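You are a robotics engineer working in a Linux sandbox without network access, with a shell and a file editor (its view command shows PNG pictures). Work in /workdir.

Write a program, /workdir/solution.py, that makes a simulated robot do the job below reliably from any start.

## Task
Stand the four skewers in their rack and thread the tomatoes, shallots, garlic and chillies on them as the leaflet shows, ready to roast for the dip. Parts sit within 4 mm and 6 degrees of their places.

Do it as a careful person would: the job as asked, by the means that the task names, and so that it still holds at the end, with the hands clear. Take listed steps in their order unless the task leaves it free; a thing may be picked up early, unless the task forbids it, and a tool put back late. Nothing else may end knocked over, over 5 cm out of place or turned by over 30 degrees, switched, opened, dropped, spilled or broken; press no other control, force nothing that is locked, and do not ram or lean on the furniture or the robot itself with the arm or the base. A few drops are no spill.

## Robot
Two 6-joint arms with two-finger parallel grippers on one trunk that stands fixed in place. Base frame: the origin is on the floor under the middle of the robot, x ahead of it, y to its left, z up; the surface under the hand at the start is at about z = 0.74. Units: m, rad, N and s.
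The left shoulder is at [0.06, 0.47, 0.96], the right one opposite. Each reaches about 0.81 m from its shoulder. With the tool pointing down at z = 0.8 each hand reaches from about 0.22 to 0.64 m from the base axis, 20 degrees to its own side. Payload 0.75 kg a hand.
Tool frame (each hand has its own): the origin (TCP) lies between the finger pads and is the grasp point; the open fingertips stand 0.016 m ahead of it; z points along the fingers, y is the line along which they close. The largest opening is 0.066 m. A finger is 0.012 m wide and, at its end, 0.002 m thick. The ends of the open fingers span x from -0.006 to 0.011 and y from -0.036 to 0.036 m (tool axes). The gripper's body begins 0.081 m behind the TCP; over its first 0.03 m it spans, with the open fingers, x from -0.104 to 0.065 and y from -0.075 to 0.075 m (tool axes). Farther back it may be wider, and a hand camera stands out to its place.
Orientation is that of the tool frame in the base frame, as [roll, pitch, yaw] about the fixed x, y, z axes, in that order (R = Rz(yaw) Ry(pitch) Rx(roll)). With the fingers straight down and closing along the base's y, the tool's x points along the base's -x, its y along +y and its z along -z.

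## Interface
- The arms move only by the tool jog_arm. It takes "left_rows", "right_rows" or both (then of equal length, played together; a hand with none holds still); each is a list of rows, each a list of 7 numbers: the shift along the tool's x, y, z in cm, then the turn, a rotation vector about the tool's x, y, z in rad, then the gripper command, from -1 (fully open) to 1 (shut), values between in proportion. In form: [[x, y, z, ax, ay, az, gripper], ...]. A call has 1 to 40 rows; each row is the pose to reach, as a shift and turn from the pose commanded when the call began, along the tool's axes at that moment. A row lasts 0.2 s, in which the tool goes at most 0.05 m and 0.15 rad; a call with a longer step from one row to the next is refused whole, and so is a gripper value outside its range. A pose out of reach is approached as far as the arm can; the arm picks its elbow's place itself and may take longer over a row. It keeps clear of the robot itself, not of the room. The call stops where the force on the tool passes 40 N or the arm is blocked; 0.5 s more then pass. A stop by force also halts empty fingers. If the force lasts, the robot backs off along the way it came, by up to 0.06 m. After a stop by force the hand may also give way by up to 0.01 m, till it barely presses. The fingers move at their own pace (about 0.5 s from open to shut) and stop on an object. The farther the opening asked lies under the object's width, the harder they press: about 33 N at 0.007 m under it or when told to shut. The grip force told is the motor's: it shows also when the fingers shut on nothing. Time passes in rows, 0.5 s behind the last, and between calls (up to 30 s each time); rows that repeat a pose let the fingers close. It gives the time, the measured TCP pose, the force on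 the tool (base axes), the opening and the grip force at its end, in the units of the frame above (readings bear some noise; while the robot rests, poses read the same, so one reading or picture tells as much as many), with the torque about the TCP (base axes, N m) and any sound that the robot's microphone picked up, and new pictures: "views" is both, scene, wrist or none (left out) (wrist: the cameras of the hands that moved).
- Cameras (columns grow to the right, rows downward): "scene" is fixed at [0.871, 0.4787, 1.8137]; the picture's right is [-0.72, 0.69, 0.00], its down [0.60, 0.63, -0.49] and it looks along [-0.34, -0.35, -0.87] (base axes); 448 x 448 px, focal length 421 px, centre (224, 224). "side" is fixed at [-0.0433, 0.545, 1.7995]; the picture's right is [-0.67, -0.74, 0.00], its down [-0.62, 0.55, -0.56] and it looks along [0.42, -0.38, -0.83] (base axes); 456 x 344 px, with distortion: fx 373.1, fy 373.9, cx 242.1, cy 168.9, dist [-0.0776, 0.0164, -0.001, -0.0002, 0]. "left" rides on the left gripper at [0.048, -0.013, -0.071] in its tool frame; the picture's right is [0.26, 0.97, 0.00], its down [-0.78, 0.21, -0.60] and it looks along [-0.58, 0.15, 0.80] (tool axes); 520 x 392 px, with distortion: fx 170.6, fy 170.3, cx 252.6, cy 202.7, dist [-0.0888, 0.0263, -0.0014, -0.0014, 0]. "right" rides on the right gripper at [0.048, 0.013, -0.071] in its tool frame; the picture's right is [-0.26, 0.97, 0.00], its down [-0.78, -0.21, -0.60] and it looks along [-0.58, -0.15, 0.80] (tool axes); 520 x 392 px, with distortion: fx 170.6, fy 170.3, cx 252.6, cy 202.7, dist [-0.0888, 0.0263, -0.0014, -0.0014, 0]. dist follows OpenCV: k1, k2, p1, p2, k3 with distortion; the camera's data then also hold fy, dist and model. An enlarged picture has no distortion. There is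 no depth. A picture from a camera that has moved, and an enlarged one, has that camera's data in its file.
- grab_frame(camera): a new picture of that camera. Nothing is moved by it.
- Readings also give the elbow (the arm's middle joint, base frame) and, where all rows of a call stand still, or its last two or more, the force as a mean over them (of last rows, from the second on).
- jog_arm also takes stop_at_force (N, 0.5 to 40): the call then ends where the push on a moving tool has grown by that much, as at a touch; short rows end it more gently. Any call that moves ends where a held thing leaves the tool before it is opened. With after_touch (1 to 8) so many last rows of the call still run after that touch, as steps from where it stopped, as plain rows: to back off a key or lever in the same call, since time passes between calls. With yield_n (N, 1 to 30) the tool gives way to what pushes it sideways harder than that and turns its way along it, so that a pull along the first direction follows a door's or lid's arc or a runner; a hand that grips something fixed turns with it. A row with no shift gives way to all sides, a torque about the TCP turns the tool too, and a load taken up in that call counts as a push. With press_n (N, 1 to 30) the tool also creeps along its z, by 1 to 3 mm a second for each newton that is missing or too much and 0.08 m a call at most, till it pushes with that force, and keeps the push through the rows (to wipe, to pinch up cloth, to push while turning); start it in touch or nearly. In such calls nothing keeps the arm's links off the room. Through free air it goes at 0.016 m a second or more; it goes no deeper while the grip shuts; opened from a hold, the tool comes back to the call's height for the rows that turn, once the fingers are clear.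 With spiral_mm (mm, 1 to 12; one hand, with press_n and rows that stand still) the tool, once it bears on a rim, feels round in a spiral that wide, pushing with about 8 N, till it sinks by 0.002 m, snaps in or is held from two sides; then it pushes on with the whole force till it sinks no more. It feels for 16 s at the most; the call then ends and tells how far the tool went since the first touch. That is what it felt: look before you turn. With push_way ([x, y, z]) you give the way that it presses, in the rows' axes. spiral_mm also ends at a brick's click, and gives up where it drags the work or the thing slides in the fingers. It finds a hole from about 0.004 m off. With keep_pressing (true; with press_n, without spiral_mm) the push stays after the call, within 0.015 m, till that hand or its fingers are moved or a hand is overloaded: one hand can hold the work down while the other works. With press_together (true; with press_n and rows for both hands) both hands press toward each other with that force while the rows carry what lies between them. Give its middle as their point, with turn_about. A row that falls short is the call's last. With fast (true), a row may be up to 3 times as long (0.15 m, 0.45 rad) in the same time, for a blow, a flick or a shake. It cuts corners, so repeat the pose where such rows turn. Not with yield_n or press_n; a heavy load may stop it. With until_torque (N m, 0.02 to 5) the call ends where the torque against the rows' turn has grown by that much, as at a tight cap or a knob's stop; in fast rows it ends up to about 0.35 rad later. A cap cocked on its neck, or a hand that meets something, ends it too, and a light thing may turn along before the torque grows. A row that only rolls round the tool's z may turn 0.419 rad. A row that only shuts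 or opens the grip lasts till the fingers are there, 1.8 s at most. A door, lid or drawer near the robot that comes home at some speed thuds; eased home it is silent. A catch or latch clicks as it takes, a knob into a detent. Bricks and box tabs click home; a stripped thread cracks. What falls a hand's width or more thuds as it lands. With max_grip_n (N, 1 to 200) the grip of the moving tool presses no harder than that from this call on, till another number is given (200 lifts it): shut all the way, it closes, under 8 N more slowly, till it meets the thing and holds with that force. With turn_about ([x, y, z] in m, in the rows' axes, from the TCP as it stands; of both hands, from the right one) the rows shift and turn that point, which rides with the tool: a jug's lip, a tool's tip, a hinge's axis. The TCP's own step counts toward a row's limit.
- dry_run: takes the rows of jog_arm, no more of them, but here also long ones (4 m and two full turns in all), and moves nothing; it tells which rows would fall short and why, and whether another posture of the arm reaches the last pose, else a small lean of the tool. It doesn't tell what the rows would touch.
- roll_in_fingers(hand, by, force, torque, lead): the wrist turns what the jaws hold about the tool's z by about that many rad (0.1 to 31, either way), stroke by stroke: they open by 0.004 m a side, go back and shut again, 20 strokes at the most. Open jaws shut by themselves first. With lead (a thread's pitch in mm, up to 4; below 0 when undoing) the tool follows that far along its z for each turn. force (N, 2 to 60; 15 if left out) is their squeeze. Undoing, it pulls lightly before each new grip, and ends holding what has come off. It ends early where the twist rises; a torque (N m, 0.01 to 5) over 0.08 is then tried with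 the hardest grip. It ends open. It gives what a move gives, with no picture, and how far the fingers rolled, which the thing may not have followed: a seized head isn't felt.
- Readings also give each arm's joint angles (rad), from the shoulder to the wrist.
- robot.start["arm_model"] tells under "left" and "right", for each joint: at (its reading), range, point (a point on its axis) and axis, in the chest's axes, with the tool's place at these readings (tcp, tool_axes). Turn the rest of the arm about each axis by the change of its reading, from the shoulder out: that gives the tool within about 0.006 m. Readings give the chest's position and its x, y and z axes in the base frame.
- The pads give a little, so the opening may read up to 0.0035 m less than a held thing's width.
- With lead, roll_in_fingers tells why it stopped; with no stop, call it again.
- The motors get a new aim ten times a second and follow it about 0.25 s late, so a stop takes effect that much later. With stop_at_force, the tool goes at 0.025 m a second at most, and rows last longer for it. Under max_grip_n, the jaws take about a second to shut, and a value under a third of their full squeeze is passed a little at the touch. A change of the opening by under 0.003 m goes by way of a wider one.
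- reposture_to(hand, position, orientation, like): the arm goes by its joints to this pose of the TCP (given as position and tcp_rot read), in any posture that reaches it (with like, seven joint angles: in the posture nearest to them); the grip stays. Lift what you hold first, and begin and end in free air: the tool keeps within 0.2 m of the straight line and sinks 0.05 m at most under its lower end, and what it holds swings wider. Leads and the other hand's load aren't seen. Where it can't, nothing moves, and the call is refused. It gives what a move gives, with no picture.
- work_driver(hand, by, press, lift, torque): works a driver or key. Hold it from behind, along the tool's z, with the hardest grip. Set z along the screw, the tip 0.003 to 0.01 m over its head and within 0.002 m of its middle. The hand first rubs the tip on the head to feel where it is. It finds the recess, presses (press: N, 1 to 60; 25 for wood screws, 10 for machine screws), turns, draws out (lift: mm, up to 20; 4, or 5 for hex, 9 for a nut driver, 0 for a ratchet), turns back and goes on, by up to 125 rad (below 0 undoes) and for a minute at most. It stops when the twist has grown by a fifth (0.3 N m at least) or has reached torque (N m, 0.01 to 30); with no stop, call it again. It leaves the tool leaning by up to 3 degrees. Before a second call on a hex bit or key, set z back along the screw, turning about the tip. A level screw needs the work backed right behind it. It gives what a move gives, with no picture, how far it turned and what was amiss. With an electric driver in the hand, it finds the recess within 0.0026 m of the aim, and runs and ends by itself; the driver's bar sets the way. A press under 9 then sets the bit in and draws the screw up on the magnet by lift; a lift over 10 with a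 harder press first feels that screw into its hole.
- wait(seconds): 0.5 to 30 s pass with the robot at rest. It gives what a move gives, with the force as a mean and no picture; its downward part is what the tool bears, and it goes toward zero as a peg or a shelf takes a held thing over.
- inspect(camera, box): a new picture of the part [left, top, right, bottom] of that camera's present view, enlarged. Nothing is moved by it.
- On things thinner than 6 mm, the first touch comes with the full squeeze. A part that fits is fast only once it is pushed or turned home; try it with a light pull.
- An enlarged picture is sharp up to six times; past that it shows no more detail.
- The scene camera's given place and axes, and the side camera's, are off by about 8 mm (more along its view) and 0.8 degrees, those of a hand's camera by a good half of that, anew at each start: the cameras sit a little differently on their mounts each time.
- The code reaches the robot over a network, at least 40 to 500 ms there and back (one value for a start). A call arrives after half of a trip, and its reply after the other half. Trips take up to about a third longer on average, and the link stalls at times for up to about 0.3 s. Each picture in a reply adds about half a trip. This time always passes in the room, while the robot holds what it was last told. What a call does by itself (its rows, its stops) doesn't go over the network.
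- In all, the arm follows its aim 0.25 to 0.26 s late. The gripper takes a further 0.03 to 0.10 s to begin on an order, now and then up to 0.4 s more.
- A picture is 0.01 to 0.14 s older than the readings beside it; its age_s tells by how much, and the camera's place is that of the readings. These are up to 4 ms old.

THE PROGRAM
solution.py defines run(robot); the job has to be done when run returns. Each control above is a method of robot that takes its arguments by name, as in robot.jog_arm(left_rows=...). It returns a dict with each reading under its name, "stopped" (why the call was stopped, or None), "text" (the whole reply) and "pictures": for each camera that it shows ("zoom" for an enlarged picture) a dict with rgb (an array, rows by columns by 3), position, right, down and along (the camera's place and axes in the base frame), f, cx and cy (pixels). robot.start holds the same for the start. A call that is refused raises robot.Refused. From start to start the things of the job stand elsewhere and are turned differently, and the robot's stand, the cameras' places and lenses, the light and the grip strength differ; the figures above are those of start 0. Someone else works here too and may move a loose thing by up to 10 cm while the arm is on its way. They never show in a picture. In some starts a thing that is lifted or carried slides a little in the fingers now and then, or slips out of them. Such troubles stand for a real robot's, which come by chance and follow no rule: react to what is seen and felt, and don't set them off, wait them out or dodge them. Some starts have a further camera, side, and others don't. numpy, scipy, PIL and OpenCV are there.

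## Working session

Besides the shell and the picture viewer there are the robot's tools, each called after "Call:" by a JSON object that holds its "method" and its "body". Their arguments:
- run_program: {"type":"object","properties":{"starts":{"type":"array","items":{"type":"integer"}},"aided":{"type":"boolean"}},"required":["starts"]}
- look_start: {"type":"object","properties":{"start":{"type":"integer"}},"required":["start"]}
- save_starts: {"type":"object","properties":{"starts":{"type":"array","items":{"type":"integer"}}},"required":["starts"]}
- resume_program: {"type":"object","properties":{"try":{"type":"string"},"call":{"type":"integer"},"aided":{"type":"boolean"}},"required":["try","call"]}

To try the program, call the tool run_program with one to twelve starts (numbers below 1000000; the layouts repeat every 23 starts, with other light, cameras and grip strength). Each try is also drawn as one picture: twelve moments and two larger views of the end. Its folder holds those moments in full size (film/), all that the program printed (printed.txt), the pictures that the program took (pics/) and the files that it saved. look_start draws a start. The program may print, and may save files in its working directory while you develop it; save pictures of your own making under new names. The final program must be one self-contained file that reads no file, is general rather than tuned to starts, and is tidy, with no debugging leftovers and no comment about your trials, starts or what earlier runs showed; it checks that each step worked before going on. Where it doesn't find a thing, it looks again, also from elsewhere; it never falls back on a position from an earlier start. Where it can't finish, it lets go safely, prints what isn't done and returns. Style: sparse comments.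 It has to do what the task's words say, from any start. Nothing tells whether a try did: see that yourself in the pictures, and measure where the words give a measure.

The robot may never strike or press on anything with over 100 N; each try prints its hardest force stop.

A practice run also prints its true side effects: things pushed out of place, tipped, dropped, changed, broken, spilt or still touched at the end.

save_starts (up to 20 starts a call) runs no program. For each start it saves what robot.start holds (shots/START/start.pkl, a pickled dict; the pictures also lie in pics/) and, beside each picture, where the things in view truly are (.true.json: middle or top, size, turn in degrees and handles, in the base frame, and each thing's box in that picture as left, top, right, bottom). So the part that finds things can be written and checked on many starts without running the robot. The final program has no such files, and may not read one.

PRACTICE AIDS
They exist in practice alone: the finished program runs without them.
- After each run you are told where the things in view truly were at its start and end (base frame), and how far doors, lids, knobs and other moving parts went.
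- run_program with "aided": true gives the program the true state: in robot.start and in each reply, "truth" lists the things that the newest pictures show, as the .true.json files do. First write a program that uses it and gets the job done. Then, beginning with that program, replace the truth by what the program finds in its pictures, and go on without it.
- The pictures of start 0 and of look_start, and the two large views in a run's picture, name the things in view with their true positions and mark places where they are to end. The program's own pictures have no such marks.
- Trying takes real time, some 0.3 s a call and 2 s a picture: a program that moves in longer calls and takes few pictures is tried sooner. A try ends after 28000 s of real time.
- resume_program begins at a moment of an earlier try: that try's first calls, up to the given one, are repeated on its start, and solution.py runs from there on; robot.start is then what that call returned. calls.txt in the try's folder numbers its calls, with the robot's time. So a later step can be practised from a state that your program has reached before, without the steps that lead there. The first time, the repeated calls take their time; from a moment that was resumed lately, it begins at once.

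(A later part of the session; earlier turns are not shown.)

```bash
cd /workdir; cat parts/41_shapes.py parts/42_fixtures.py parts/50_calib.py parts/55_layout.py parts/60_scene.py
```

```text
TOMATO = Kind('tomato', is_red, 0, (14.5, 22.5), (1, 1.3), np.inf, globe(
    [20, 19.7, 18.5, 16.6, 13.5, 9.1], [1, 3.9, 7.6, 11.1, 14.1, 16.5]), [[0, 0, 0, 20]], soft=0.07)
SHALLOT = Kind('shallot', is_purple, np.pi, (9, 16), (1, 1.5), 120, globe(
    [14.7, 14.4, 13.4, 11.7, 9.45, 6.4], [0.5, 3.2, 6.25, 9.05, 11.5, 13.5], 1.05), [[0, 0, 0, 15.5]], soft=0.02)
GARLIC = Kind('garlic', is_cream, 2 * np.pi, (7.5, 13.5), (1, 2.1), 20, loft(
    [-16.7, -15.3, -12.9, -9.8, -6.1, -2.1, 2.1, 6.2, 9.9, 13.0, 15.3, 16.7],
    [3.9, 3.3, 2.3, 1.4, 0.4, 0.1, -0.2, 0.5, 1.0, 2.0, 3.1, 3.8],
    [2.0, 4.4, 6.6, 8.3, 9.3, 10.1, 9.8, 8.9, 6.1, 4.0, 2.2, 0.9],
    [2.4, 5.1, 7.5, 9.8, 11.4, 12.5, 12.8, 10.4, 7.3, 4.8, 2.7, 1.2], 8.5),
    [[0, 0, 0, 10], [-8, 1, 0, 9], [7, 1, 0, 7.5], [13, 2.5, 0, 4]])
CHILLI = Kind('chilli', is_red, 2 * np.pi, (8, 15.5), (1.45, 4.6), 12, loft(
    [-27.3, -24.9, -21.0, -16.0, -9.7, -3.0, 4.0, 10.9, 17.0, 22.3, 26.2, 28.6],
    [3.4, 3.4, 2.5, 1.5, 0.5, 0.0, 0.0, 0.2, 1.1, 1.9, 2.8, 3.3],
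    [1.8, 3.9, 5.5, 6.6, 7.4, 7.9, 7.9, 6.8, 4.9, 3.0, 1.5, 0.5],
    [3.9, 5.7, 7.6, 9.8, 11.3, 12.5, 13.0, 10.3, 6.6, 4.3, 2.0, 0.5], 8.0),
    [[0, 0, 0, 8], [-8, 0.5, 0, 8], [8, 0, 0, 7.5], [-16, 1.5, 0, 7], [16, 1, 0, 5.5], [-23, 3, 0, 5.5],
     [24, 2.5, 0, 4], [-29, 5, 0, 4], [-34, 8, 0, 3]], loft([-26, -35.6], [3.8, 9], [4, 1.6], [4.6, 1.7], 8))
KINDS = TOMATO, SHALLOT, GARLIC, CHILLI

RACK_SIZE, TRAY_SIZE, HOLDER_SIZE, LEAFLET = np.array([[0.29, 0.09], [0.34, 0.26], [0.22, 0.036], [0.3, 0.42]])
RACK_RIM, TRAY_RIM, HOLDER_TOP, SOCKET_TOP, SEAT = 0.0105, 0.012, 0.024, 0.032, 0.008
SOCKETS = np.array([-1.5, -0.5, 0.5, 1.5])[:, None] * [0.07, 0, 0]
SLOTS = np.array([-1.5, -0.5, 0.5, 1.5])[:, None] * [0.06, 0, 0]
RACK_PLATE = Part(slab(*RACK_SIZE, 0.001, RACK_RIM), is_darker, 120)
RACK_RINGS = [Part(circle(radius, SOCKET_TOP) + socket, None, 24) for socket in SOCKETS for radius in (0.0145, 0.009)]


class Skewer:
    """The kind of the skewers, from the end of the handle."""
    name, period, slant, squeeze, half, reach = 'skewer', 0, np.inf, 200, 0.012, 0.012
    length, guard, grip = 0.162, 0.0503, 0.078
    points = cylinder(0.002, guard, length)
    beads = np.array([[0, 0, z, 0.007] for z in (0.007, 0.018, 0.03)] + [[0, 0, 0.047, 0.012]]
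                     + [[0, 0, z, 0.003] for z in np.linspace(0.063, 0.159, 13)])
    disc = cylinder(0.0122, guard - 0.0025, guard)
    parts = [Part(cylinder(0.007, 0.0026, guard - 0.003), is_brown, 60, disc), Part(circle(0.0122, guard), is_grey, 30),
             Part(np.r_[cylinder(0.002, guard + 0.004, length - 0.0103), circle(0.0003, length)], None, 80)]

    def held(self, hold):
        return self.parts[:2]


SKEWER = Skewer()


Sighting = namedtuple('Sighting', 'view kind ray noise')
ERROR_SIZES = np.r_[[0.025] * 6, [0.005] * 3, [0.004] * 3, [0.007] * 3]


def on_table(point):
    return 0.2 < point[0] < 0.83 and -0.62 < point[1] < 0.8


def sightings(view, kinds=KINDS):
    found = []
    for colour in dict.fromkeys(kind.colour for kind in kinds):
        for ray, radius, slender, yellow in blobs(view, colour):
            for kind in kinds:
                point = view.at_height(ray, TABLE + kind.half + PLATE / 2)
                far = norm(point - view.point)
                if (kind.colour is colour and far < 0.75 and on_table(point)
                        and kind.patch[0] < 1000 * radius * far < kind.patch[1]
                        and kind.slender[0] <= slender < kind.slender[1]):
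                    found.append(Sighting(view, kind, ray, 0.001 + 0.002 * far + 0.1 * kind.reach * (kind.period > 4)))
    return found


def ground(sighting):
    return sighting.view.at_height(sighting.ray, TABLE + sighting.kind.half + PLATE / 2)


def cluster(seen, points, radius):
    """Groups the sightings of one thing, nearest views first."""
    groups = []
    for k in np.argsort([norm(p - s.view.point) for s, p in zip(seen, points)]):
        s, point = seen[k], points[k]
        gaps = [norm(np.mean(points[g[:4]], 0) - point)
                if seen[g[0]].kind is s.kind and all(seen[j].view is not s.view for j in g) else 1
                for g in groups]
        if gaps and min(gaps) < radius * max(1, norm(point - s.view.point) / 0.35):
            groups[np.argmin(gaps)].append(k)
        else:
            groups.append([k])
    return [[seen[k] for k in g] for g in groups if len(g) >= 3]


def adjust(arms, groups, tips, heights=None):
    """Bundle adjustment of the arms' errors and the things' places; returns the places."""
    seen = [s for g in groups for s in g]
    thing = np.repeat(np.arange(len(groups)), [len(g) for g in groups])
    rays, noise = np.array([s.ray for s in seen]), np.array([s.noise for s in seen])
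    joints = np.array([s.view.q for s in seen])
    mine = [np.array([s.view.arm is arm for s in seen]) for arm in arms]
    start = np.array([np.median([ground(s) for s in g], 0) for g in groups])
    leeway = np.tile([0.05, 0.05, 0.004], (len(groups), 1))
    for k, height in enumerate(heights or []):
        if height:
            start[k, 2], leeway[k, 2] = height, 0.0005

    def misfits(x):
        places = start + x[15 * len(arms):].reshape(-1, 3) * leeway
        local, extra = np.zeros(rays.shape), []
        for k, arm in enumerate(arms):
            arm.errors = x[15 * k:15 * k + 15] * ERROR_SIZES
            point, axes = arm.pose(joints[mine[k]])
            eye, eye_axes = arm.eye()
            local[mine[k]] = (np.einsum('ki,kij->kj', places[thing[mine[k]]] - point, axes) - eye) @ eye_axes
            for corner, ray in tips[arm]:
                extra.extend(np.cross((corner - eye) @ eye_axes, ray) / 0.0002)
        return places, np.cross(local, rays), extra

    def residuals(x):
        _, gaps, extra = misfits(x)
        gaps = gaps / noise[:, None]
        size = norm(gaps)[:, None] + 1e-9
        return np.r_[(gaps * np.sqrt(4 * np.log1p(size ** 2 / 4)) / size).ravel(), extra, x]

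    first = np.r_[np.concatenate([arm.errors / ERROR_SIZES for arm in arms]), np.zeros(start.size)]
    places = misfits(least_squares(residuals, first, ftol=1e-4, max_nfev=25).x)[0]
    for view in {s.view for s in seen}:
        view.place()
    return places


def fingertips(views):
    """The fingertips' upper corners: where they are on the tool and in which direction they are seen."""
    view = views[0]
    light = cv2.GaussianBlur(np.max([v.rgb.max(-1) for v in views], 0).astype(np.float32), (0, 0), 0.7)
    dark = (light < np.mean(np.percentile(light, [3, 40]))).astype(np.uint8)
    dark = cv2.morphologyEx(dark, cv2.MORPH_OPEN, np.ones((2, 2), np.uint8), anchor=(0, 0))
    pixels = np.argwhere(dark)[:, ::-1]
    found = []
    for side in (1, -1):
        corner = FINGERTIP + [0, side * view.width / 2, 0]
        expected, outward = view.project(view.tool[0] + np.array([corner, corner + [0.004, -0.002 * side, 0]])
                                         @ view.tool[1].T)
        near = pixels[norm(pixels - expected) < 0.2 * view.focal[0]]
        if len(near) > 50:
            height = near @ unit(outward - expected)
            found.append((corner, view.rays(near[height > height.max() - 1].mean(0))[0]))
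    return found


def grey_point(views):
    rgb = np.array([view.smooth[:200:4, ::4] for view in views])
    a, b = chroma(rgb, (0, 0))
    grey = (rgb[..., 1] > 70) & (rgb.max(-1) < 245) & (np.hypot(a, b) < 0.2)
    return np.array([np.median(a[grey]), np.median(b[grey])])


def fit_piece(views, kind, point, yaw, sigma):
    """Best fit of an upright vegetable; tries all headings if yaw is None."""
    parts = kind.parts[:1]
    if yaw is None and kind.period:
        starts = np.arange(0, kind.period, np.pi / 4)
        fits = [fit(views, parts, point, rot(2, a), np.r_[sigma[:5], 0.25], 2) for a in starts]
        best = max(fits, key=lambda f: f.score)
        return fit(views, parts, best.point, best.axes, np.r_[sigma[:5], 0.1])
    return fit(views, parts, point, rot(2, yaw or 0.0), sigma)


def calibrate(arms, views, tips):
    """Learns the arms' errors from the vegetables seen in many postures; returns their sightings and axes."""
    seen = {arm: [s for view in views[arm] for s in sightings(view)] for arm in arms}
    maps = []
    for arm in arms:
        for radius in (0.03, 0.02, 0.01):
            groups = cluster(seen[arm], np.array([ground(s) for s in seen[arm]]), radius)
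            if len(groups) < 4:
                raise Trouble('too few vegetables seen to check the arms by')
            places = adjust([arm], groups, tips)
        maps.append([(g[0].kind, p) for g, p in zip(groups, places)])
    shifts = np.array([p - o for kind, p in maps[0] for other, o in maps[1] if kind is other and norm(p - o) < 0.1])
    shift = shifts[np.argmax(np.exp(-(norm(shifts - shifts[:, None]) / 0.015) ** 2).sum(1))]
    both = seen[arms[0]] + seen[arms[1]]
    for radius in (0.018, 0.008):
        points = np.array([ground(s) + shift * (s.view.arm is arms[1]) for s in both])
        groups, shift = cluster(both, points, radius), 0
        places = adjust(arms, groups, tips)
    exact = []
    for group, place in zip(groups, places):
        kind = group[0].kind
        near = sorted(group, key=lambda s: norm(s.view.point - place))[:5]
        whole = fit_piece([s.view for s in near], kind, place, None, [0.003] * 3 + [0.01] * 3)
        rays = []
        for s in group:
            own = fit([s.view], kind.parts[:1], whole.point, whole.axes, [0.0015] * 3 + [0.002] * 3, 2)
            local = (own.point - s.view.point) @ s.view.axes
            if own.score > 0.7 and own.count > 50:
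                rays.append(Sighting(s.view, kind, unit(local), 0.00015 + 0.0006 * norm(local)))
        if len(rays) >= 2:
            exact.append((rays, whole.axes))
    return [rays for rays, _ in exact], [axes for _, axes in exact]


CELL = 0.003
GRID = np.stack(np.meshgrid(np.arange(0.15, 0.85, CELL), np.arange(-0.65, 0.85, CELL), [0.0], indexing='ij'), -1)[:, :, 0]
Place = namedtuple('Place', 'point yaw')


def plan_view(views, height, feature):
    """A map of some feature of the pictures, as it lies at that height."""
    points = GRID + height * UP
    total, weights = np.zeros((2,) + GRID.shape[:2])
    for view in views:
        weight = view.sees(points) * (view.point[2] - height) ** 2 / norm(points - view.point) ** 6
        weight *= (points - view.point) @ view.axes[:, 2] > 0.03
        rgb = view.sample(view.project(points))
        total += weight * feature(*chroma(rgb, view.arm.white), rgb.mean(-1) / np.median(view.rgb[:200]))
        weights += weight
    return (total / (weights + 1e-3)).astype(np.float32)


def match(image, template, angles, allowed=True):
    """Where a template, given as a function of its own x and y, fits a map best."""
    steps = np.arange(-75, 76) * CELL
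    offsets = np.stack(np.meshgrid(steps, steps, [0.0], indexing='ij'), -1)[:, :, 0]
    best = -np.inf, None
    for angle in angles:
        kernel = template((offsets @ rot(2, angle))[..., :2]).astype(np.float32)
        scores = cv2.filter2D(image, -1, kernel, borderType=cv2.BORDER_CONSTANT) * allowed
        if scores.max() > best[0]:
            best = scores.max(), Place(GRID[np.unravel_index(scores.argmax(), scores.shape)] + TABLE * UP, angle)
    return best


def outside(points, size):
    """Distance of points outside a centred rectangle; negative within."""
    gaps = np.abs(points[..., :2]) - size / 2
    return norm(np.maximum(gaps, 0)) + np.minimum(gaps.max(-1), 0)


def band(size, inner, outer):
    def template(points):
        gap = outside(points, size)
        plus = (gap > inner[0]) & (gap <= inner[1])
        minus = (gap > outer[0]) & (gap <= outer[1]) & ~plus
        return plus / plus.sum() - minus / minus.sum()
    return template


def beyond(place, size, points):
    return outside((points - place.point) @ rot(2, place.yaw), size)


def find_rack(views):
    dark = plan_view(views, TABLE + RACK_RIM / 2, lambda a, b, light: ramp(light, 0.6, 0.4) * is_grey(a, b, light))
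    score, place = match(dark, band(RACK_SIZE, (-0.05, 0), (0, 0.02)), rad(np.arange(0, 180, 3)))
    result = fit(views, [RACK_PLATE], place.point, rot(2, place.yaw), [0.004, 0.004, 0.001, 0.002, 0.002, 0.03])
    if score < 0.4 or result.score < 0.4:
        raise Trouble('the rack was not found')
    return Place(result.point, yaw_of(result.axes))


def find_trays(views):
    """The wooden board and the steel tray."""
    def lines(a, b, light):
        return np.minimum(norm(np.stack(np.gradient(np.log(light + 0.1)), -1)), 0.1) * 10

    angles = rad(np.arange(-90, 90, 2))
    wood = plan_view(views, TABLE + TRAY_RIM / 2, is_wood)
    score, board = match(wood, band(TRAY_SIZE, (-0.05, 0), (0, 0.02)), angles)
    edges = plan_view(views, TABLE + TRAY_RIM / 2, lines)
    clear = beyond(board, TRAY_SIZE, GRID) > 0.12
    other, tray = match(edges, band(TRAY_SIZE, (-0.009, 0.001), (-0.03, 0.015)), angles, clear)
    if score < 0.4 or other < 0.12:
        raise Trouble('the board or the tray was not found')
    return board, tray


def find_holder(views, board):
    """The skewers' holder, by their grey guards against the wood."""
    def guards(points):
        gaps = norm(points[..., None, :] - SLOTS[:, :2]).min(-1)
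        return (gaps < 0.011) / (gaps < 0.011).sum() - 0.5 * (gaps < 0.024) / (gaps < 0.024).sum()

    grey = plan_view(views, TABLE + PLATE + SKEWER.guard, lambda a, b, light: is_grey(a, b, light) * ramp(light, 0.4, 0.6))
    angles = board.yaw + np.pi / 2 + rad(np.arange(-12, 13, 2))
    score, holder = match(grey, guards, angles, beyond(board, TRAY_SIZE, GRID) < -0.06)
    if score < 0.1:
        raise Trouble('the skewers were not found')
    return holder


def find_leaflet(views):
    """The middle of the leaflet's foot, by its white lower margin."""
    def margin(points):
        along = np.abs(points[..., 1]) < LEAFLET[1] / 2
        plus = along & (np.abs(points[..., 0] - 0.009) < 0.009)
        minus = ~plus & (outside(points - [0.009, 0], np.array([0.018, LEAFLET[1]])) < 0.02) & (points[..., 0] < 0.018)
        return plus / plus.sum() - minus / minus.sum()

    paper = plan_view(views, TABLE, lambda a, b, light: np.log(np.maximum(light, 0.95)))
    return match(paper, margin, rad(np.arange(-24, 25, 2)), (GRID[..., 0] > 0.6) & (np.abs(GRID[..., 1]) < 0.35))[1]


def moved(beads, pose):
    return np.c_[pose[0] + beads[:, :3] @ pose[1].T, beads[:, 3:]]


def upright(place):
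    return Pose(place[0], rot(2, place[1]))


def rim(size, top, radius=0.004):
    x, y = size / 2 - radius
    xs, ys = (np.linspace(-k, k, int(k / 0.005)) for k in (x, y))
    return np.r_[lattice(xs, [-y, y], [top - radius], [radius]), lattice([-x, x], ys, [top - radius], [radius])]


RACK_BEADS = np.r_[rim(RACK_SIZE, RACK_RIM), lattice(SOCKETS[:, 0], [0], [0.012, 0.022], [0.015])]
TRAY_BEADS = rim(TRAY_SIZE, TRAY_RIM)
HOLDER_BEADS = np.r_[rim(HOLDER_SIZE, HOLDER_TOP, 0.006), rim(HOLDER_SIZE, HOLDER_TOP - 0.01, 0.006)]
LEAFLET_BEADS = moved(lattice([0.012], np.linspace(-0.205, 0.205, 17), np.linspace(0, 0.29, 12), [0.015]),
                      (np.zeros(3), rot(1, rad(25))))


class Thing:
    def __init__(self, kind, point, axes):
        self.kind, self.pose = kind, Pose(point, axes)
        self.socket = None

    @property
    def point(self):
        return self.pose.point

    def body(self):
        return self.point + self.kind.points @ self.pose.axes.T


class Scene:
    """What is known to lie where."""

    def __init__(self, views):
        self.rack = find_rack(views)
        self.board, self.tray = find_trays(views)
        self.holder = find_holder(views, self.board)
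        self.leaflet = find_leaflet(views)
        self.things = [Thing(SKEWER, slot + PLATE * UP, np.eye(3)) for slot in moved(SLOTS, upright(self.holder))]
        corners = slab(*TRAY_SIZE, 0, 0)
        self.front = min(moved(corners, upright(tray))[:, 0].min() for tray in (self.board, self.tray))

    def over_trays(self, points):
        return np.minimum(beyond(self.board, TRAY_SIZE, points), beyond(self.tray, TRAY_SIZE, points))

    def floor(self, points):
        return TABLE + PLATE * (self.over_trays(points) < 0)

    def resting_height(self, kind, point):
        """The height of a vegetable's middle, unless it may lie on a rim."""
        gap = self.over_trays(point)
        clear = gap > 0.012 or gap < -0.022
        return self.floor(point) + kind.half if clear else None

    def sockets(self):
        return moved(SOCKETS, upright(self.rack)) * [1, 1, 0] + (TABLE + SEAT) * UP

    def stack(self, socket):
        return sorted((t for t in self.things if t.socket == socket), key=lambda t: t.point[2])

    def obstacles(self, ignore=(), rack=True):
        fixed = [(TRAY_BEADS, self.board), (TRAY_BEADS, self.tray), (HOLDER_BEADS, self.holder),
                 (LEAFLET_BEADS, self.leaflet)] + [(RACK_BEADS, self.rack)] * rack
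        return np.concatenate([moved(beads, upright(place)) for beads, place in fixed]
                              + [moved(t.kind.beads, t.pose) for t in self.things if t not in ignore])


def box(xs, ys, zs):
    return lattice(xs, ys, zs) / 1000


def faces(points):
    return np.unique(ConvexHull(points).equations.round(6), axis=0).astype(np.float32)


PALM = [box((-30, 30), (-75, 75), (-125, -81)), box((-104, 0), (-24, 24), (-140, -83)),
        box((30, 67), (-36, 36), (-115, -62)), box((-48, 48), (-48, 48), (-235, -110))]
PALM_FACES = [faces(piece) for piece in PALM]
FINGER_FACES = [faces(BLADE + [0, 0, 0.001]), faces(KNUCKLE)]


def clearance(arm, pose, opening, beads, load=None):
    """Least gap between the beads and the hand, its forearm and its load, for each of many poses."""
    points, axes = pose
    opening = np.broadcast_to(opening, len(points))
    gaps = np.empty(len(points))
    q = arm.joints(points, axes)
    for k in range(0, len(points), 200):
        p, a = points[k:k + 200], axes[k:k + 200]
        wrist = p - HAND * a[..., 2]
        back = -(rot(2, q[k:k + 200, 0]) @ rot(1, q[k:k + 200, 1] + q[k:k + 200, 2]))[..., 2]
        low = (p[:, None] + np.concatenate(PALM) @ a.transpose(0, 2, 1))[..., 2].min(-1) - TABLE - PLATE
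        i, j = np.nonzero(norm(beads[:, :3] - p[:, None]) < 0.11 + 2 * np.clip(beads[:, 2] - p[:, 2:] + 0.04, 0, 0.15))
        local = np.einsum('ki,kij->kj', beads[j, :3] - p[i], a[i]).astype(np.float32)
        side = np.c_[local[:, 0], np.abs(local[:, 1]) - opening[k + i] / 2, local[:, 2]]
        gap = np.min([(side @ f[:, :3].T + f[:, 3]).max(-1, initial=-1) for f in FINGER_FACES]
                     + [(local @ f[:, :3].T + f[:, 3]).max(-1, initial=-1) for f in PALM_FACES], 0)
        offset = beads[j, :3] - wrist[i]
        along = np.clip((offset * back[i]).sum(-1), 0, FOREARM)
        gap = np.minimum(gap, norm(offset - along[:, None] * back[i]) - 0.04)
        if load is not None:
            gap = np.minimum(gap, (norm(local[:, None] - load[:, :3]) - load[:, 3]).min(-1, initial=1))
        np.minimum.at(low, i, gap - beads[j, 3])
        gaps[k:k + 200] = low
    return gaps
```

```bash
cd /workdir; cat parts/70_plan.py
```

```text
AZIMUTHS, TILTS = rad(np.arange(0, 360, 10)), rad([-12, 0, 10, 20, 28, 35, 42, 50])
AZIMUTH, TILT = lattice(AZIMUTHS, TILTS).T
HOVER = 0.045
Grips = namedtuple('Grips', 'pose width cost')
Goal = namedtuple('Goal', 'point yaw lift skewer')


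def tip_heading(rack_yaw):
    """Where the tips point in the leaflet: away from the cook, at 70 degrees to the rack."""
    return wrap(rack_yaw + rad(70 + 45), np.pi) - rad(45)


def grips_of(kind):
    """Tool poses in a thing's own frame, the width that each grips and how poor a grip it is."""
    axes = tool_axes(AZIMUTH, TILT)
    depth = min(kind.half - 0.0025, 0.009) / (np.cos(TILT) + np.abs(np.sin(TILT)))
    pad = np.c_[0.003 + np.sign(TILT) * np.maximum(0.006 - depth, 0), 0 * depth, 0.016 - depth]
    point = kind.grip * UP - (axes @ pad[..., None])[..., 0]
    along, across = kind.points @ heading(AZIMUTH).T, kind.points @ heading(AZIMUTH + np.pi / 2).T
    width = 2 * (np.abs(across) * (np.abs(along) < 0.013)).max(0)
    askew = np.abs(wrap(AZIMUTH, np.pi)) / kind.slant
    cost = np.where(askew < 4.6, np.minimum(askew ** 2, 4 + askew), np.inf) + 0.6 * (TILT / rad(40)) ** 2
    if kind is SKEWER:
        cost += 4 * ramp(TILT, rad(20), 0)
    return Grips(Pose(point, axes), width, cost)


def pick_from(pose, index):
    return Pose(pose[0][index], pose[1][index])


def effort(arm, pose, lift, opening, beads):
    """How hard it is to come down to each of these tool poses from that much higher."""
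    spare = np.minimum(arm.spare(*pose), arm.spare(*lifted(pose, lift)))
    cost = np.where(spare > 0.15, 4 * ramp(spare, 1, 0.15) ** 2, np.inf)
    near = np.flatnonzero(spare > 0.15)
    pose, opening = pick_from(pose, near), np.broadcast_to(opening, len(spare))[near]
    gap = np.min([clearance(arm, lifted(pose, height), opening, beads) + 0.1 * height
                  for height in np.linspace(0, np.max(lift), int(np.max(lift) / 0.04) + 1)], 0)
    cost[near] += 2 * (np.maximum(0.012 - gap, 0) / 0.012) ** 2 + 15 * ramp(gap, 0.002, -0.002)
    return cost


def pick_effort(scene, arm, thing):
    """The effort of each grip on a thing where it is, and the opening to come down with."""
    grips = grips_of(thing.kind)
    beads = scene.obstacles([thing] + (scene.stack(thing.socket) if thing.socket is not None else []))
    pose = carry(thing.pose, grips.pose)
    margins = np.array([0.018, 0.008])
    costs = [effort(arm, pose, HOVER, grips.width + margin, beads) + 0.008 / margin for margin in margins]
    return np.min(costs, 0) + grips.cost, grips.width + margins[np.argmin(costs, 0)]


def goal_yaws(kind, goal):
    return AZIMUTHS if not kind.period else goal.yaw + np.arange(0, 6, kind.period)


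def shortfall(goal, pose):
    """How far above its goal a vegetable has to be let go for the skewer's tip to clear the palm."""
    if goal.skewer is None:
        return np.zeros(pose.point.shape[:-1])
    tip = goal.skewer.point + SKEWER.length * UP
    return np.maximum(((pose.point - tip) * pose.axes[..., 2]).sum(-1) - 0.074, 0) / -pose.axes[..., 2, 2]


def goal_effort(scene, arm, thing, goal, pose, width):
    beads = scene.obstacles([thing] + (scene.stack(goal.skewer.socket) if goal.skewer else []))
    short = shortfall(goal, pose)
    return effort(arm, lifted(pose, short), goal.lift - short, width + 0.012, beads) + 50 * short


def put_effort(scene, arm, thing, goal):
    """The effort of bringing a thing to its goal with each grip."""
    grips = grips_of(thing.kind)
    pose = carry(Pose(goal.point, rot(2, goal.yaw)), grips.pose)
    cost = goal_effort(scene, arm, thing, goal, pose, grips.width).reshape(len(AZIMUTHS), -1)
    turns = np.round((goal_yaws(thing.kind, goal) - goal.yaw) / AZIMUTHS[1]).astype(int)
    return np.min([np.roll(cost, -turn, 0) for turn in turns], 0).ravel()


class Stops:
    """Free places to lay a vegetable down on its way, and the effort of each grip at each heading there."""

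    def __init__(self, scene, arms, thing, keep_off=()):
        kind, grips = thing.kind, grips_of(thing.kind)
        beads = scene.obstacles([thing])
        points = lattice(np.arange(scene.front + 0.02, 0.6, 0.02), np.arange(-0.3, 0.45, 0.02), [0.0])
        room = (norm(points[:, None, :2] - beads[:, :2]) - beads[:, 3]).min(-1) - kind.reach
        for place in [scene.rack, *keep_off]:
            room = np.minimum(room, beyond(place, RACK_SIZE, points) - kind.reach - 0.01)
        far = np.max([norm((points - arm.base)[:, :2]) for arm in arms], 0)
        chosen = []
        for k in np.argsort(far - np.minimum(room, 0.04)):
            if room[k] > 0.012 and len(chosen) < 24 and all(norm(points[k] - p) > 0.035 for p in chosen):
                chosen.append(points[k])
        if not chosen:
            raise Trouble('no free place to lay a %s down' % kind.name)
        self.points = np.array(chosen)
        self.points[:, 2] = scene.floor(self.points) + kind.half
        self.costs = {}
        for arm in arms:
            cost = np.array([effort(arm, Pose(point + grips.pose.point, grips.pose.axes), HOVER,
                                    grips.width.min() + 0.02, beads) for point in self.points])
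            cost = cost.reshape(len(chosen), len(AZIMUTHS), -1)
            turned = np.stack([np.roll(cost, -turn, 1) for turn in range(len(AZIMUTHS))], 1)
            self.costs[arm] = turned.reshape(len(chosen), len(AZIMUTHS), -1)


def onward(scene, arms, thing, goal, stops):
    """For each stop and heading, the effort of taking the thing up again and to its goal."""
    extra = grips_of(thing.kind).cost
    if goal is None:
        return np.minimum((stops.costs[arms[0]] + extra).min(-1), 5)
    return np.min([(stops.costs[arm] + extra + put_effort(scene, arm, thing, goal)).min(-1) for arm in arms], 0)


def choose_grip(scene, arms, thing, goal, keep_off=()):
    """The arm, grip and opening to take a thing with, and whether it goes straight to its goal."""
    picks = {arm: pick_effort(scene, arm, thing) for arm in arms}
    options = []
    if goal:
        options = [(picks[arm][0] + put_effort(scene, arm, thing, goal), arm, True) for arm in arms]
    if thing.kind is not SKEWER and min([cost.min() for cost, _, _ in options] + [9]) > 5:
        stops = Stops(scene, arms, thing, keep_off)
        rest = onward(scene, arms, thing, goal, stops)[..., None]
        for arm in arms:
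            there = (stops.costs[arm] + rest).min((0, 1)).reshape(len(AZIMUTHS), -1)
            options.append((picks[arm][0] + there.ravel() + 4, arm, False))
    cost, arm, direct = min(options, key=lambda option: option[0].min())
    if not np.isfinite(cost.min()):
        raise Trouble('no way to bring a %s to its place' % thing.kind.name)
    return arm, cost.argmin(), picks[arm][1][cost.argmin()], direct, cost.min()


def choose_stop(scene, arms, arm, goal, keep_off=()):
    """Where to lay down what the arm holds."""
    thing = arm.load
    stops = Stops(scene, arms, thing, keep_off)
    rest = onward(scene, arms, thing, goal, stops)
    places = Pose(np.repeat(stops.points, len(AZIMUTHS), 0), np.tile(rot(2, AZIMUTHS), (len(stops.points), 1, 1)))
    cost = effort(arm, carry(places, invert(arm.hold)), HOVER, arm.width + 0.016, scene.obstacles([thing]))
    best = np.argmin(cost + np.minimum(rest, 100).ravel())
    if not np.isfinite(cost[best]):
        raise Trouble('no place in reach to lay a %s down' % thing.kind.name)
    return Goal(places.point[best], yaw_of(places.axes[best]), HOVER, None)


def rack_efforts(arms, points, yaws):
    """How awkward the sockets of racks at these places are for threading (left) and for skewers (right)."""
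    sockets = points[:, None] * [1, 1, 0] + SOCKETS[:, :1] * heading(yaws)[:, None]
    left, right = arms
    outward = np.arctan2(*(sockets - right.base)[..., 1::-1].transpose(2, 0, 1))
    along = tip_heading(yaws)[:, None] + 0 * outward
    total = 0
    for arm, azimuth, tilts, heights in ((left, along, (0, 10, 20, 28, 35), (0.87, 0.945)),
                                         (right, outward, (20, 28, 35, 42, 50), (0.825, 0.875))):
        costs = []
        for tilt in tilts:
            axes = tool_axes(azimuth, rad(tilt))
            spare = np.min([arm.spare(sockets + z * UP, axes) for z in heights], 0)
            beyond_reach = np.maximum(norm(sockets + heights[1] * UP - HAND * axes[..., 2] - arm.base) - 0.6, 0)
            costs.append(8 * ramp(spare, 1.1, 0.3) ** 2 + 150 * beyond_reach + 1.2 * ((tilt - tilts[0]) / 30) ** 2)
        total = total + np.min(costs, 0).sum(-1)
    return total


Drag = namedtuple('Drag', 'cost arm grip way blocking')


def dragged(rack, arms, shifts, steps=10):
    """The ways of a rack drawn by points that far along it; it trails like a cart."""
    grips = rack.point + arms[:, None] * heading(rack.yaw)
    yaws = [np.full(len(arms), rack.yaw)]
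    for _ in range(steps):
        across = (shifts * heading(yaws[-1] + np.pi / 2)).sum(-1) / steps
        yaws.append(yaws[-1] + across * arms / (arms ** 2 + 0.08 ** 2))
    yaws = np.array(yaws).T
    grips = grips[:, None] + shifts[:, None] * np.linspace(0, 1, steps + 1)[:, None]
    return grips - arms[:, None, None] * heading(yaws), yaws


def rack_grip(scene, arms, along, way):
    """The best grip on that socket for drawing the rack that way."""
    axes = tool_axes(AZIMUTH, TILT)
    grips = Pose([along, 0, SOCKET_TOP - 0.008] - axes @ [0.003, 0, 0.008], axes)
    beads = scene.obstacles([t for t in scene.things if t.socket is None and t.kind is not SKEWER
                             and beyond(way[0], RACK_SIZE, t.point) > 0.06], rack=False)
    costs = [(TILT / rad(40)) ** 2 + np.max([effort(arm, carry(upright(place), grips), HOVER, 0.05, beads)
                                             for place in way[::5]], 0) for arm in arms]
    side, index = np.unravel_index(np.argmin(costs), np.shape(costs))
    return costs[side][index], arms[side], pick_from(grips, index)


def choose_drag(scene, arms):
    """The drag that best brings the rack into both arms' reach, or None if it stands well."""
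    rack = scene.rack
    along, x, y = lattice(SOCKETS[:, 0], *[np.arange(-0.18, 0.181, 0.015)] * 2).T
    points, yaws = dragged(rack, along, np.c_[x, y, 0 * x])
    edge = rim(RACK_SIZE, 0, 0)[::4, :3]
    outlines = points[:, ::2, None] + edge @ rot(2, -yaws[:, ::2])
    room = np.minimum(scene.over_trays(outlines), outlines[..., 0] - scene.front + 0.03).min(-1)
    free = np.flatnonzero(room[:, 1:].min(-1) > min(room[0, 0] - 0.001, 0.012))
    costs = rack_efforts(arms, points[free, -1], yaws[free, -1]) + 8 * np.hypot(x, y)[free] + 3
    loose = [t for t in scene.things if t.socket is None and t.kind is not SKEWER]
    spots = np.array([t.point for t in loose]).reshape(-1, 3)
    local = ((spots - points[free, :, None]) @ rot(2, yaws[free]))
    hit = outside(local, RACK_SIZE).min(1) < np.array([t.kind.reach + 0.008 for t in loose])
    costs += 1.5 * hit.sum(-1)
    best = Drag(rack_efforts(arms, rack.point[None], np.array([rack.yaw]))[0], None, None, None, None)
    for k in np.argsort(costs)[:60]:
        if costs[k] < best.cost:
            way = [Place(*place) for place in zip(points[free[k]], yaws[free[k]])]
            cost, arm, grip = rack_grip(scene, arms, along[free[k]], way)
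            if costs[k] + cost < best.cost:
                best = Drag(costs[k] + cost, arm, grip, way, [t for t, h in zip(loose, hit[k]) if h])
    note('  drag cost', best.cost)  # dev
    return best if best.arm else None


def raised(arm, pose, height):
    """The pose taken up to that height, and drawn in as far as the arm's reach asks."""
    point = pose.point + max(height - pose.point[2], 0) * UP
    inward = unit((arm.base - point + HAND * pose.axes[:, 2]) * [1, 1, 0])
    points = point + np.arange(0, 0.15, 0.005)[:, None] * inward
    spare = np.minimum(arm.spare(points, pose.axes), min(arm.spare(*pose), 1) - 1e-6)
    return Pose(points[spare.argmax()], pose.axes)


def route(scene, arm, goal, opening):
    """A clear joint path: up, across and down."""
    start = arm.pose()
    beads = scene.obstacles([arm.load])
    load = moved(arm.load.kind.beads, arm.hold) if arm.load else None
    best = -np.inf, None
    for height in (0, 0.85, 0.9, 0.95, 0.99, 1.03, 1.08):
        first, second = raised(arm, start, height), raised(arm, goal, height)
        a, b = arm.joints(*first), arm.joints(*second)
        across = np.linspace(a, b, int(max(np.abs(b - a) / [0.06, 0.06, 0.06, 0.12, 0.12, 0.12])) + 2)
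        path = np.clip(np.r_[arm.line(*first), across, arm.line(*goal, start=second)], JOINT_MIN, JOINT_MAX)
        poses = arm.pose(np.r_[[arm.q], path])
        gaps = clearance(arm, poses, opening, beads, load)
        wanted = np.min([gaps[k] + 0.25 * norm(poses.point - poses.point[k]) for k in (0, -1)], 0)
        dip = poses.point[:, 2].min() - min(start.point[2], goal.point[2], 0.85) + 0.005
        margin = min((gaps - np.minimum(wanted, 0.025)).min() + 0.002, dip)
        if margin > best[0]:
            best = margin, path
        if margin > 0:
            break
    return best[1]
```

```bash
cd /workdir; cat parts/80_job.py; cat dev/rec.py
```

```text
# x, y, z, azimuth, tilt, lean
SURVEY = {
    'left': [(0.33, 0.42, 1.05, 0, 5, 0), (0.42, 0.55, 0.98, 25, 15, 15), (0.56, 0.47, 0.97, -20, 5, -15),
             (0.58, 0.30, 0.99, 20, 0, 0), (0.46, 0.30, 0.90, -75, 20, 0), (0.36, 0.28, 0.92, 40, 25, -10),
             (0.30, 0.16, 1.0, -10, -5, 20), (0.40, 0.06, 1.0, -60, 0, 0), (0.55, 0.12, 1.02, -25, 25, -15),
             (0.47, 0.17, 0.97, 70, 0, -15), (0.30, 0.03, 1.05, -100, 15, 0), (0.36, 0.2, 1.1, -30, 10, 0)],
    'right': [(0.33, -0.42, 1.05, 0, 5, 0), (0.42, -0.55, 1.0, 30, 15, -15), (0.56, -0.42, 1.02, 20, 5, 15),
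              (0.56, -0.25, 1.03, 70, 10, 0), (0.36, -0.28, 1.0, -10, 15, 15), (0.30, -0.16, 1.0, 10, -5, -20),
              (0.40, -0.06, 1.0, 70, 0, 0), (0.52, -0.05, 1.02, 45, 30, 15), (0.33, 0.04, 0.97, 100, 20, 0),
              (0.42, 0.10, 1.0, 60, 35, -10), (0.28, 0.0, 0.93, 20, 15, 20), (0.36, -0.1, 1.1, 40, 15, 0)]}


def survey_pose(x, y, z, *angles):
    return Pose(np.array([x, y, z]), tool_axes(*rad(angles)))


def parking(arm):
    return Pose(np.array([0.25, arm.base[1], 1.08]), tool_axes(0.0, 0.0))


def difference(first, second):
    return norm(first[0] - second[0]), norm(logm(first[1].T @ second[1]))


class Job:
    def __init__(self, robot):
        self.arms = [Arm(robot, side) for side in ('left', 'right')]
        self.scene = self.active = None

    # Moving about

    def travel(self, arm, pose, opening=None):
        if self.active not in (None, arm):
            self.park(self.active)
        self.active = arm
        if opening is not None:
            arm.opening = min(opening, WIDEST)
        if self.scene:
            path = route(self.scene, arm, pose, max(arm.opening, arm.width))
        else:
            path = np.linspace(arm.q, arm.joints(*pose), 4)[1:]
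        stopped = arm.follow(path)
        if stopped:
            raise Trouble('the %s arm met something: %s' % (arm.side, stopped))

    def park(self, arm):
        self.travel(arm, parking(arm))
        self.active = None

    # Looking

    def survey(self):
        for arm in self.arms:
            arm.resync()
        self.park(self.arms[1])
        views, tips = {}, {}
        for arm in self.arms:
            views[arm], close = [], []
            for k, pose in enumerate(SURVEY[arm.side]):
                self.travel(arm, survey_pose(*pose))
                views[arm].append(arm.look())
                if k % 3 == 0:
                    close.append(arm.look(carry(arm.pose(), (FINGERTIP, np.eye(3))).point, 0.08))
            arm.white, tips[arm] = grey_point(views[arm]), fingertips(close)
        groups, axes = calibrate(self.arms, views, tips)
        places = adjust(self.arms, groups, tips)
        scene = Scene(sum(views.values(), []))
        kinds = [group[0].kind for group in groups]
        heights = [scene.resting_height(kind, place) for kind, place in zip(kinds, places)]
        places = adjust(self.arms, groups, tips, heights)
        scene.things += [Thing(kind, place, rot(2, yaw_of(a))) for kind, place, a in zip(kinds, places, axes)]
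        self.scene = scene
        note('survey', [kinds.count(k) for k in KINDS], [len(t) for t in tips.values()])  # dev
        LOG.append(('cal', [a.errors.copy() for a in self.arms], [(t.kind.name, t.pose) for t in scene.things], scene.rack))  # dev

    def spot_rack(self, view):
        """Measures the rack where it was; whatever stands on it goes with it."""
        scene = self.scene
        old = upright(scene.rack)
        view = view.without([t.body() for t in scene.things if t.socket is not None or t is view.arm.load])
        result = fit([view], [RACK_PLATE], *old, [0.005, 0.005, 0.0005, 0.002, 0.002, 0.05])
        if result.score > 0.6:
            result = fit([view], [RACK_PLATE] + RACK_RINGS, *result[:2], [0.001, 0.001, 0.0005, 0.002, 0.002, 0.005], 2)
        trace('rack', result, old)  # dev
        if result.score < 0.55 or result.count < 30:
            return False
        self.shift_rack(Place(result.point, yaw_of(result.axes)))
        return True

    def shift_rack(self, place):
        scene = self.scene
        place = Place(place.point * [1, 1, 0] + TABLE * UP, scene.rack.yaw + wrap(place.yaw - scene.rack.yaw, np.pi))
        motion = carry(upright(place), invert(upright(scene.rack)))
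        for thing in scene.things:
            if thing.socket is not None:
                thing.pose = carry(motion, thing.pose)
        scene.rack = place

    def spot(self, arm, thing, sigma=0.003):
        """Measures a loose thing from close by."""
        kind = thing.kind
        if kind is SKEWER:
            view = arm.look(thing.point + 0.07 * UP, 0.16)
            result = fit([view], kind.parts, *thing.pose, [sigma, sigma, 0.0007, 0.015, 0.015, 1e-4])
        else:
            view = arm.look(thing.point, 2 * kind.reach + 0.035)
            height = self.scene.resting_height(kind, thing.point)
            point = thing.point * [1, 1, 0] + height * UP if height else thing.point
            loose = [0.0005, 0.01, 0.01] if height else [0.002, 0.1, 0.1]
            result = fit_piece([view], kind, point, None, [sigma, sigma, *loose, 1e-4])
            result = fit([view], kind.parts, *result[:2], [0.001, 0.001, *loose, 0.1 if kind.period else 1e-4], 2)
        trace('spot ' + kind.name, result, thing.pose)  # dev
        if result.score < 0.6 or result.count < 25:
            return False
        thing.pose = Pose(*result[:2])
        return True

    def spot_load(self, arm):
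        """Measures how the load sits in the fingers."""
        kind = arm.load.kind
        if kind is SKEWER:
            view, sigma = arm.look(arm.load.point + 0.04 * UP, 0.13), [0.002, 0.0005, 0.002, 0.01, 0.05, 0.01]
        else:
            view, sigma = arm.look(arm.load.point, 2 * kind.reach + 0.03), [0.0012, 0.0007, 0.0012, 0.04, 0.06, 0.04]
        result = fit([view.in_tool()], kind.parts, *arm.hold, sigma, pivot=kind.grip * UP)
        trace('load ' + kind.name, result, arm.hold)  # dev
        if result.score < 0.55 or result.count < 15:
            return False
        arm.holds(arm.load, Pose(*result[:2]))
        return True

    def find_again(self, arm, thing):
        """Looks round for a vegetable that is not where it was."""
        known = [t for t in self.scene.things if t is not thing and t.kind is not SKEWER]
        view = arm.look()
        seen = [ground(s) for s in sightings(view, [thing.kind])
                if all(norm(np.cross((t.point - view.point) @ view.axes, s.ray)) > 0.012 for t in known)]
        if not seen:
            raise Trouble('lost a ' + thing.kind.name)
        thing.pose = Pose(min(seen, key=lambda point: norm(point - thing.point)), thing.pose.axes)
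        self.spot(arm, thing, 0.005)

    def spot_skewer(self, arm, skewer):
        """Measures the bare part of a skewer that stands in the rack."""
        view = arm.look(skewer.point + 0.115 * UP, 0.13)
        bodies = [t.body() for t in self.scene.stack(skewer.socket)[1:]]
        if arm.load:
            bodies.append(moved(arm.load.kind.points, carry(arm.pose(), arm.hold)))
        result = fit([view.without(bodies)], SKEWER.parts[1:], *skewer.pose, [0.001, 0.001, 0.0005, 0.015, 0.015, 1e-4])
        trace('skewer', result, skewer.pose)  # dev
        if result.score < 0.55 or result.count < 10:
            return False
        skewer.pose = Pose(*result[:2])
        return True

    # Handling

    def take(self, arm, thing, index, opening):
        kind, planned = thing.kind, thing.pose
        grips = grips_of(kind)
        above = lifted(carry(upright((thing.point, yaw_of(planned.axes))), pick_from(grips.pose, index)), HOVER)
        self.travel(arm, above, opening + 0.02)
        if not self.spot(arm, thing):
            self.find_again(arm, thing)
            return False
        turn = wrap(yaw_of(thing.pose.axes) - yaw_of(planned.axes), kind.period or 1e-9)
        if norm(thing.point - planned.point) > 0.006 or abs(turn) > rad(12):
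            return False
        thing.pose = Pose(thing.point, thing.pose.axes @ rot(2, yaw_of(planned.axes) + turn - yaw_of(thing.pose.axes)))
        pose = carry(upright((thing.point, yaw_of(thing.pose.axes))), pick_from(grips.pose, index))
        arm.opening = min(opening, WIDEST)
        arm.move(*lifted(pose, kind.half + 0.015))
        arm.settle(lifted(pose, kind.half + 0.015), 0.002, 0.006, tries=3)
        left = arm.lower(pose)
        arm.set_opening(0, max_grip_n=kind.squeeze)
        hold = carry(invert(arm.pose()), thing.pose)
        note('  shut', left * 1000, arm.width * 1000, grips.width[index] * 1000, (arm.pose().point - pose.point) * 1000)  # dev
        arm.holds(thing, Pose(hold.point - [0, (hold.point + kind.grip * hold.axes[:, 2])[1], 0], hold.axes))
        thing.socket = None
        arm.move(*lifted(arm.pose(), HOVER), step=0.012)
        if not self.spot_load(arm):
            note('no hold?')  # dev
        return True

    def release(self, arm, lift):
        arm.rest()
        arm.holds(None, None)
        arm.set_opening(min(arm.width + 0.014, WIDEST))
        arm.move(*lifted(arm.pose(), lift), step=0.015)

    def tool_for(self, arm, point, yaw):
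        return carry(upright((point, yaw)), invert(arm.hold))

    def easiest_yaw(self, arm, goal):
        yaws = goal_yaws(arm.load.kind, goal)
        costs = goal_effort(self.scene, arm, arm.load, goal, self.tool_for(arm, goal.point, yaws), arm.width)
        return yaws[costs.argmin()], costs.min()

    def lay_down(self, arm, goal):
        thing = arm.load
        self.travel(arm, lifted(self.tool_for(arm, goal.point, goal.yaw), HOVER))
        self.spot_load(arm)
        pose = self.tool_for(arm, goal.point, goal.yaw)
        arm.lower(pose)
        self.release(arm, HOVER)
        self.spot(arm, thing)

    def socket_goal(self, socket):
        return Goal(self.scene.sockets()[socket], 0.0, HOVER, None)

    def stand_skewer(self, arm, socket):
        skewer = arm.load
        yaw, cost = self.easiest_yaw(arm, self.socket_goal(socket))
        self.travel(arm, lifted(self.tool_for(arm, self.socket_goal(socket).point, yaw), HOVER))
        self.spot_rack(arm.look())
        self.spot_load(arm)
        pose = self.tool_for(arm, self.socket_goal(socket).point, yaw)
        ok = arm.settle(lifted(pose, SOCKET_TOP - SEAT + 0.008), 0.0012, 0.005, arm.hold.point)
        arm.look(self.socket_goal(socket).point + 0.035 * UP, 0.08)  # dev
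        arm.move(*lifted(arm.pose(), -0.018), step=0.006)
        note('  entered', cost, ok, (skewer.point - self.socket_goal(socket).point) * 1000)  # dev
        arm.lower(pose)
        note('  stood', (skewer.point - self.socket_goal(socket).point) * 1000)  # dev
        self.release(arm, HOVER)
        skewer.socket, skewer.pose = socket, Pose(self.socket_goal(socket).point, np.eye(3))
        self.spot_skewer(arm, skewer)

    def skewer_goal(self, kind, socket):
        skewer, *pieces = self.scene.stack(socket)
        below = SKEWER.guard + sum(2 * piece.kind.half for piece in pieces)
        point = skewer.point + (below + kind.half) * skewer.pose.axes[:, 2]
        return Goal(point, tip_heading(self.scene.rack.yaw), SKEWER.length + 0.014 - below, skewer)

    def thread(self, arm, socket):
        piece, kind = arm.load, arm.load.kind
        goal = self.skewer_goal(kind, socket)
        skewer = goal.skewer
        yaw, cost = self.easiest_yaw(arm, goal)
        self.travel(arm, lifted(self.tool_for(arm, goal.point, yaw), goal.lift))
        self.spot_rack(arm.look())
        self.spot_load(arm)
        self.spot_skewer(arm, skewer)
        goal = self.skewer_goal(kind, socket)
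        if kind.period:
            yaw += wrap(goal.yaw - yaw, kind.period)
        tip = skewer.point + SKEWER.length * skewer.pose.axes[:, 2]
        mouth = arm.hold.point - kind.half * arm.hold.axes[:, 2]
        ok = arm.settle(self.tool_for(arm, tip + (kind.half + 0.008) * UP, yaw), 0.0012, 0.004, mouth)
        arm.look(tip, 0.07)  # dev
        arm.move(*lifted(arm.pose(), tip[2] - 0.003 - piece.point[2]), step=0.005)
        note('  entered', cost, ok, (piece.point - tip) * 1000)  # dev
        self.spot_load(arm)
        pose = self.tool_for(arm, goal.point, yaw)
        short = shortfall(goal, pose)
        pose = lifted(pose, short)
        arm.lower(pose)
        note('  down', short * 1000, (arm.pose().point - pose.point) * 1000, np.degrees(logm(arm.pose().axes @ pose.axes.T)))  # dev
        self.release(arm, max(goal.lift - short, 0.03))
        piece.socket, piece.pose = socket, upright((goal.point, yaw))
        view = arm.look(piece.point, 2 * kind.reach + 0.035)
        result = fit([view], kind.parts, *piece.pose, [0.0012, 0.0012, 0.003, 0.03, 0.03, 0.1 if kind.period else 1e-4])
        trace('on ' + kind.name, result, piece.pose)  # dev

    def draw_rack(self, drag):
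        scene, arm, grip = self.scene, drag.arm, drag.grip
        self.travel(arm, lifted(carry(upright(scene.rack), grip), HOVER + 0.02), 0.05)
        if not self.spot_rack(arm.look()) or norm(scene.rack.point - drag.way[0].point) > 0.01:
            return
        pose = carry(upright(scene.rack), grip)
        arm.move(*lifted(pose, 0.03))
        arm.settle(lifted(pose, 0.03), 0.002, 0.006, tries=3)
        arm.lower(pose)
        arm.set_opening(0, max_grip_n=200)
        note('  rack grip', arm.side, grip.point, arm.width * 1000)  # dev
        way = np.array([arm.joints(*carry(upright(place), grip)) for place in drag.way])
        arm.follow(np.linspace(way[:-1], way[1:], 3)[1:].swapaxes(0, 1).reshape(-1, 6))
        arm.follow([2 * way[-1] - arm.q])
        note('  drawn', (arm.pose().point - arm.pose(way[-1]).point) * 1000)  # dev
        self.shift_rack(drag.way[-1])
        arm.rest()
        arm.set_opening(0.05)
        arm.move(*raised(arm, arm.pose(), 0.93))
        arm.set_opening(WIDEST)
        view = arm.look()
        if not self.spot_rack(view):
            self.shift_rack(find_rack([view]))
        note('  rack now', scene.rack.point, np.degrees(scene.rack.yaw))  # dev

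    # The job

    def bring(self, thing, goal, finish, keep_off=()):
        for attempt in range(6):
            arm, index, opening, direct, cost = choose_grip(self.scene, self.arms, thing, goal and goal(), keep_off)
            note(thing.kind.name, thing.point, arm.side, np.degrees([AZIMUTH[index], TILT[index]]), direct, cost, arm.reply['clock'])  # dev
            if not self.take(arm, thing, index, opening):
                continue
            if direct:
                return finish(arm)
            self.lay_down(arm, choose_stop(self.scene, self.arms, arm, goal and goal(), keep_off))
            if not goal:
                return None
        raise Trouble('a %s could not be brought to its place' % thing.kind.name)

    def place_rack(self):
        for attempt in range(8):
            drag = choose_drag(self.scene, self.arms)
            if not drag:
                return
            note('rack', self.scene.rack.point, np.degrees(self.scene.rack.yaw), drag.way[-1].point, np.degrees(drag.way[-1].yaw), len(drag.blocking))  # dev
            if drag.blocking:
                self.bring(drag.blocking[0], None, None, drag.way)
            else:
                self.draw_rack(drag)

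    def next_pair(self, kind):
        """The loose thing and the free socket to do next."""
        scene = self.scene
        level = ([SKEWER, *KINDS]).index(kind)
        sockets = [k for k in range(len(SOCKETS)) if len(scene.stack(k)) == level]
        things = [t for t in scene.things if t.kind is kind and t.socket is None]
        if not sockets:
            return None
        if not things:
            raise Trouble('a %s is missing' % kind.name)
        if kind is SKEWER:
            sockets = [max(sockets, key=lambda k: norm(scene.sockets()[k] - self.arms[1].base))]
        goals = [self.socket_goal(k) if kind is SKEWER else self.skewer_goal(kind, k) for k in sockets]
        picks = np.array([[pick_effort(scene, arm, t)[0] for arm in self.arms] for t in things])
        puts = np.array([[put_effort(scene, arm, things[0], goal) for arm in self.arms] for goal in goals])
        costs = np.minimum((picks[:, None] + puts).min((2, 3)), np.minimum(picks.min((1, 2)), 99)[:, None] + 6)
        rows, columns = linear_sum_assignment(costs)
        best = costs[rows, columns].argmin()
        return things[rows[best]], sockets[columns[best]]

    def run(self):
        self.survey()
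        self.place_rack()
        for kind in (SKEWER, *KINDS):
            while pair := self.next_pair(kind):
                thing, socket = pair
                if kind is SKEWER:
                    self.bring(thing, lambda: self.socket_goal(socket), lambda arm: self.stand_skewer(arm, socket))
                else:
                    self.bring(thing, lambda: self.skewer_goal(kind, socket), lambda arm: self.thread(arm, socket))
        self.park(self.active)


def run(robot):
    Job(robot).run()


# ---- dev only ----
import pickle as _pk, traceback as _tb
LOG = []
TEXT = []
def _fmt(x):
    if isinstance(x, (float, np.floating)): return '%.3g' % x if abs(x) < 1 else '%.1f' % x
    if isinstance(x, np.ndarray): return '[' + ' '.join(_fmt(float(v)) if np.abs(x).max() < 1 else '%.1f' % v for v in x.ravel()) + ']'
    return str(x)
def note(*a):
    TEXT.append('%d ' % (len(_REC[0].calls) - 1) + ' '.join(_fmt(x) for x in a))
def trace(tag, result, before):
    note('    ~' + tag, '%.2f/%d' % (result.score, result.count), np.round((result.point - before[0]) * 1000, 1) + 0.0, np.round(np.degrees(logm(result.axes @ before[1].T)), 1) + 0.0)
    LOG.append((tag, len(_REC[0].calls) - 1, tuple(result), tuple(before)))
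def _strip(r):
    if not isinstance(r, dict): return r
    o = dict(r)
    if o.get('pictures'): o['pictures'] = {k: {a: b for a, b in v.items() if a != 'rgb'} for k, v in o['pictures'].items()}
    return o
def _by():
    import sys
    f = sys._getframe(2); n = []
    while f and len(n) < 7: n.append(f.f_code.co_name); f = f.f_back
    return n
class _Rec:
    def __init__(s, robot):
        s._r = robot; s.start = robot.start; s.Refused = robot.Refused; s.calls = [('start', {}, _strip(robot.start))]
    def __getattr__(s, name):
        f = getattr(s._r, name)
        def g(**kw):
            try: r = f(**kw)
            except s.Refused as e:
                s.calls.append((name, kw, 'refused: %s' % e)); raise
            s.calls.append((name, dict(kw, _by=_by()), _strip(r))); return r
        return g
def _plain(x):
    if isinstance(x, (tuple, list)): return [_plain(v) for v in x]
    return x
_run = run
_REC = [None]
def run(robot):
    rec = _REC[0] = _Rec(robot)
    try: _run(rec)
    except Exception:
        TEXT.append(_tb.format_exc()); print(_tb.format_exc()[-300:])
    finally:
        if not getattr(robot, 'replay', None) is True:
            _pk.dump((rec.calls, _plain(LOG)), open('rec.pkl', 'wb')); open('log.txt', 'w').write('\n'.join(TEXT) + '\n')
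```

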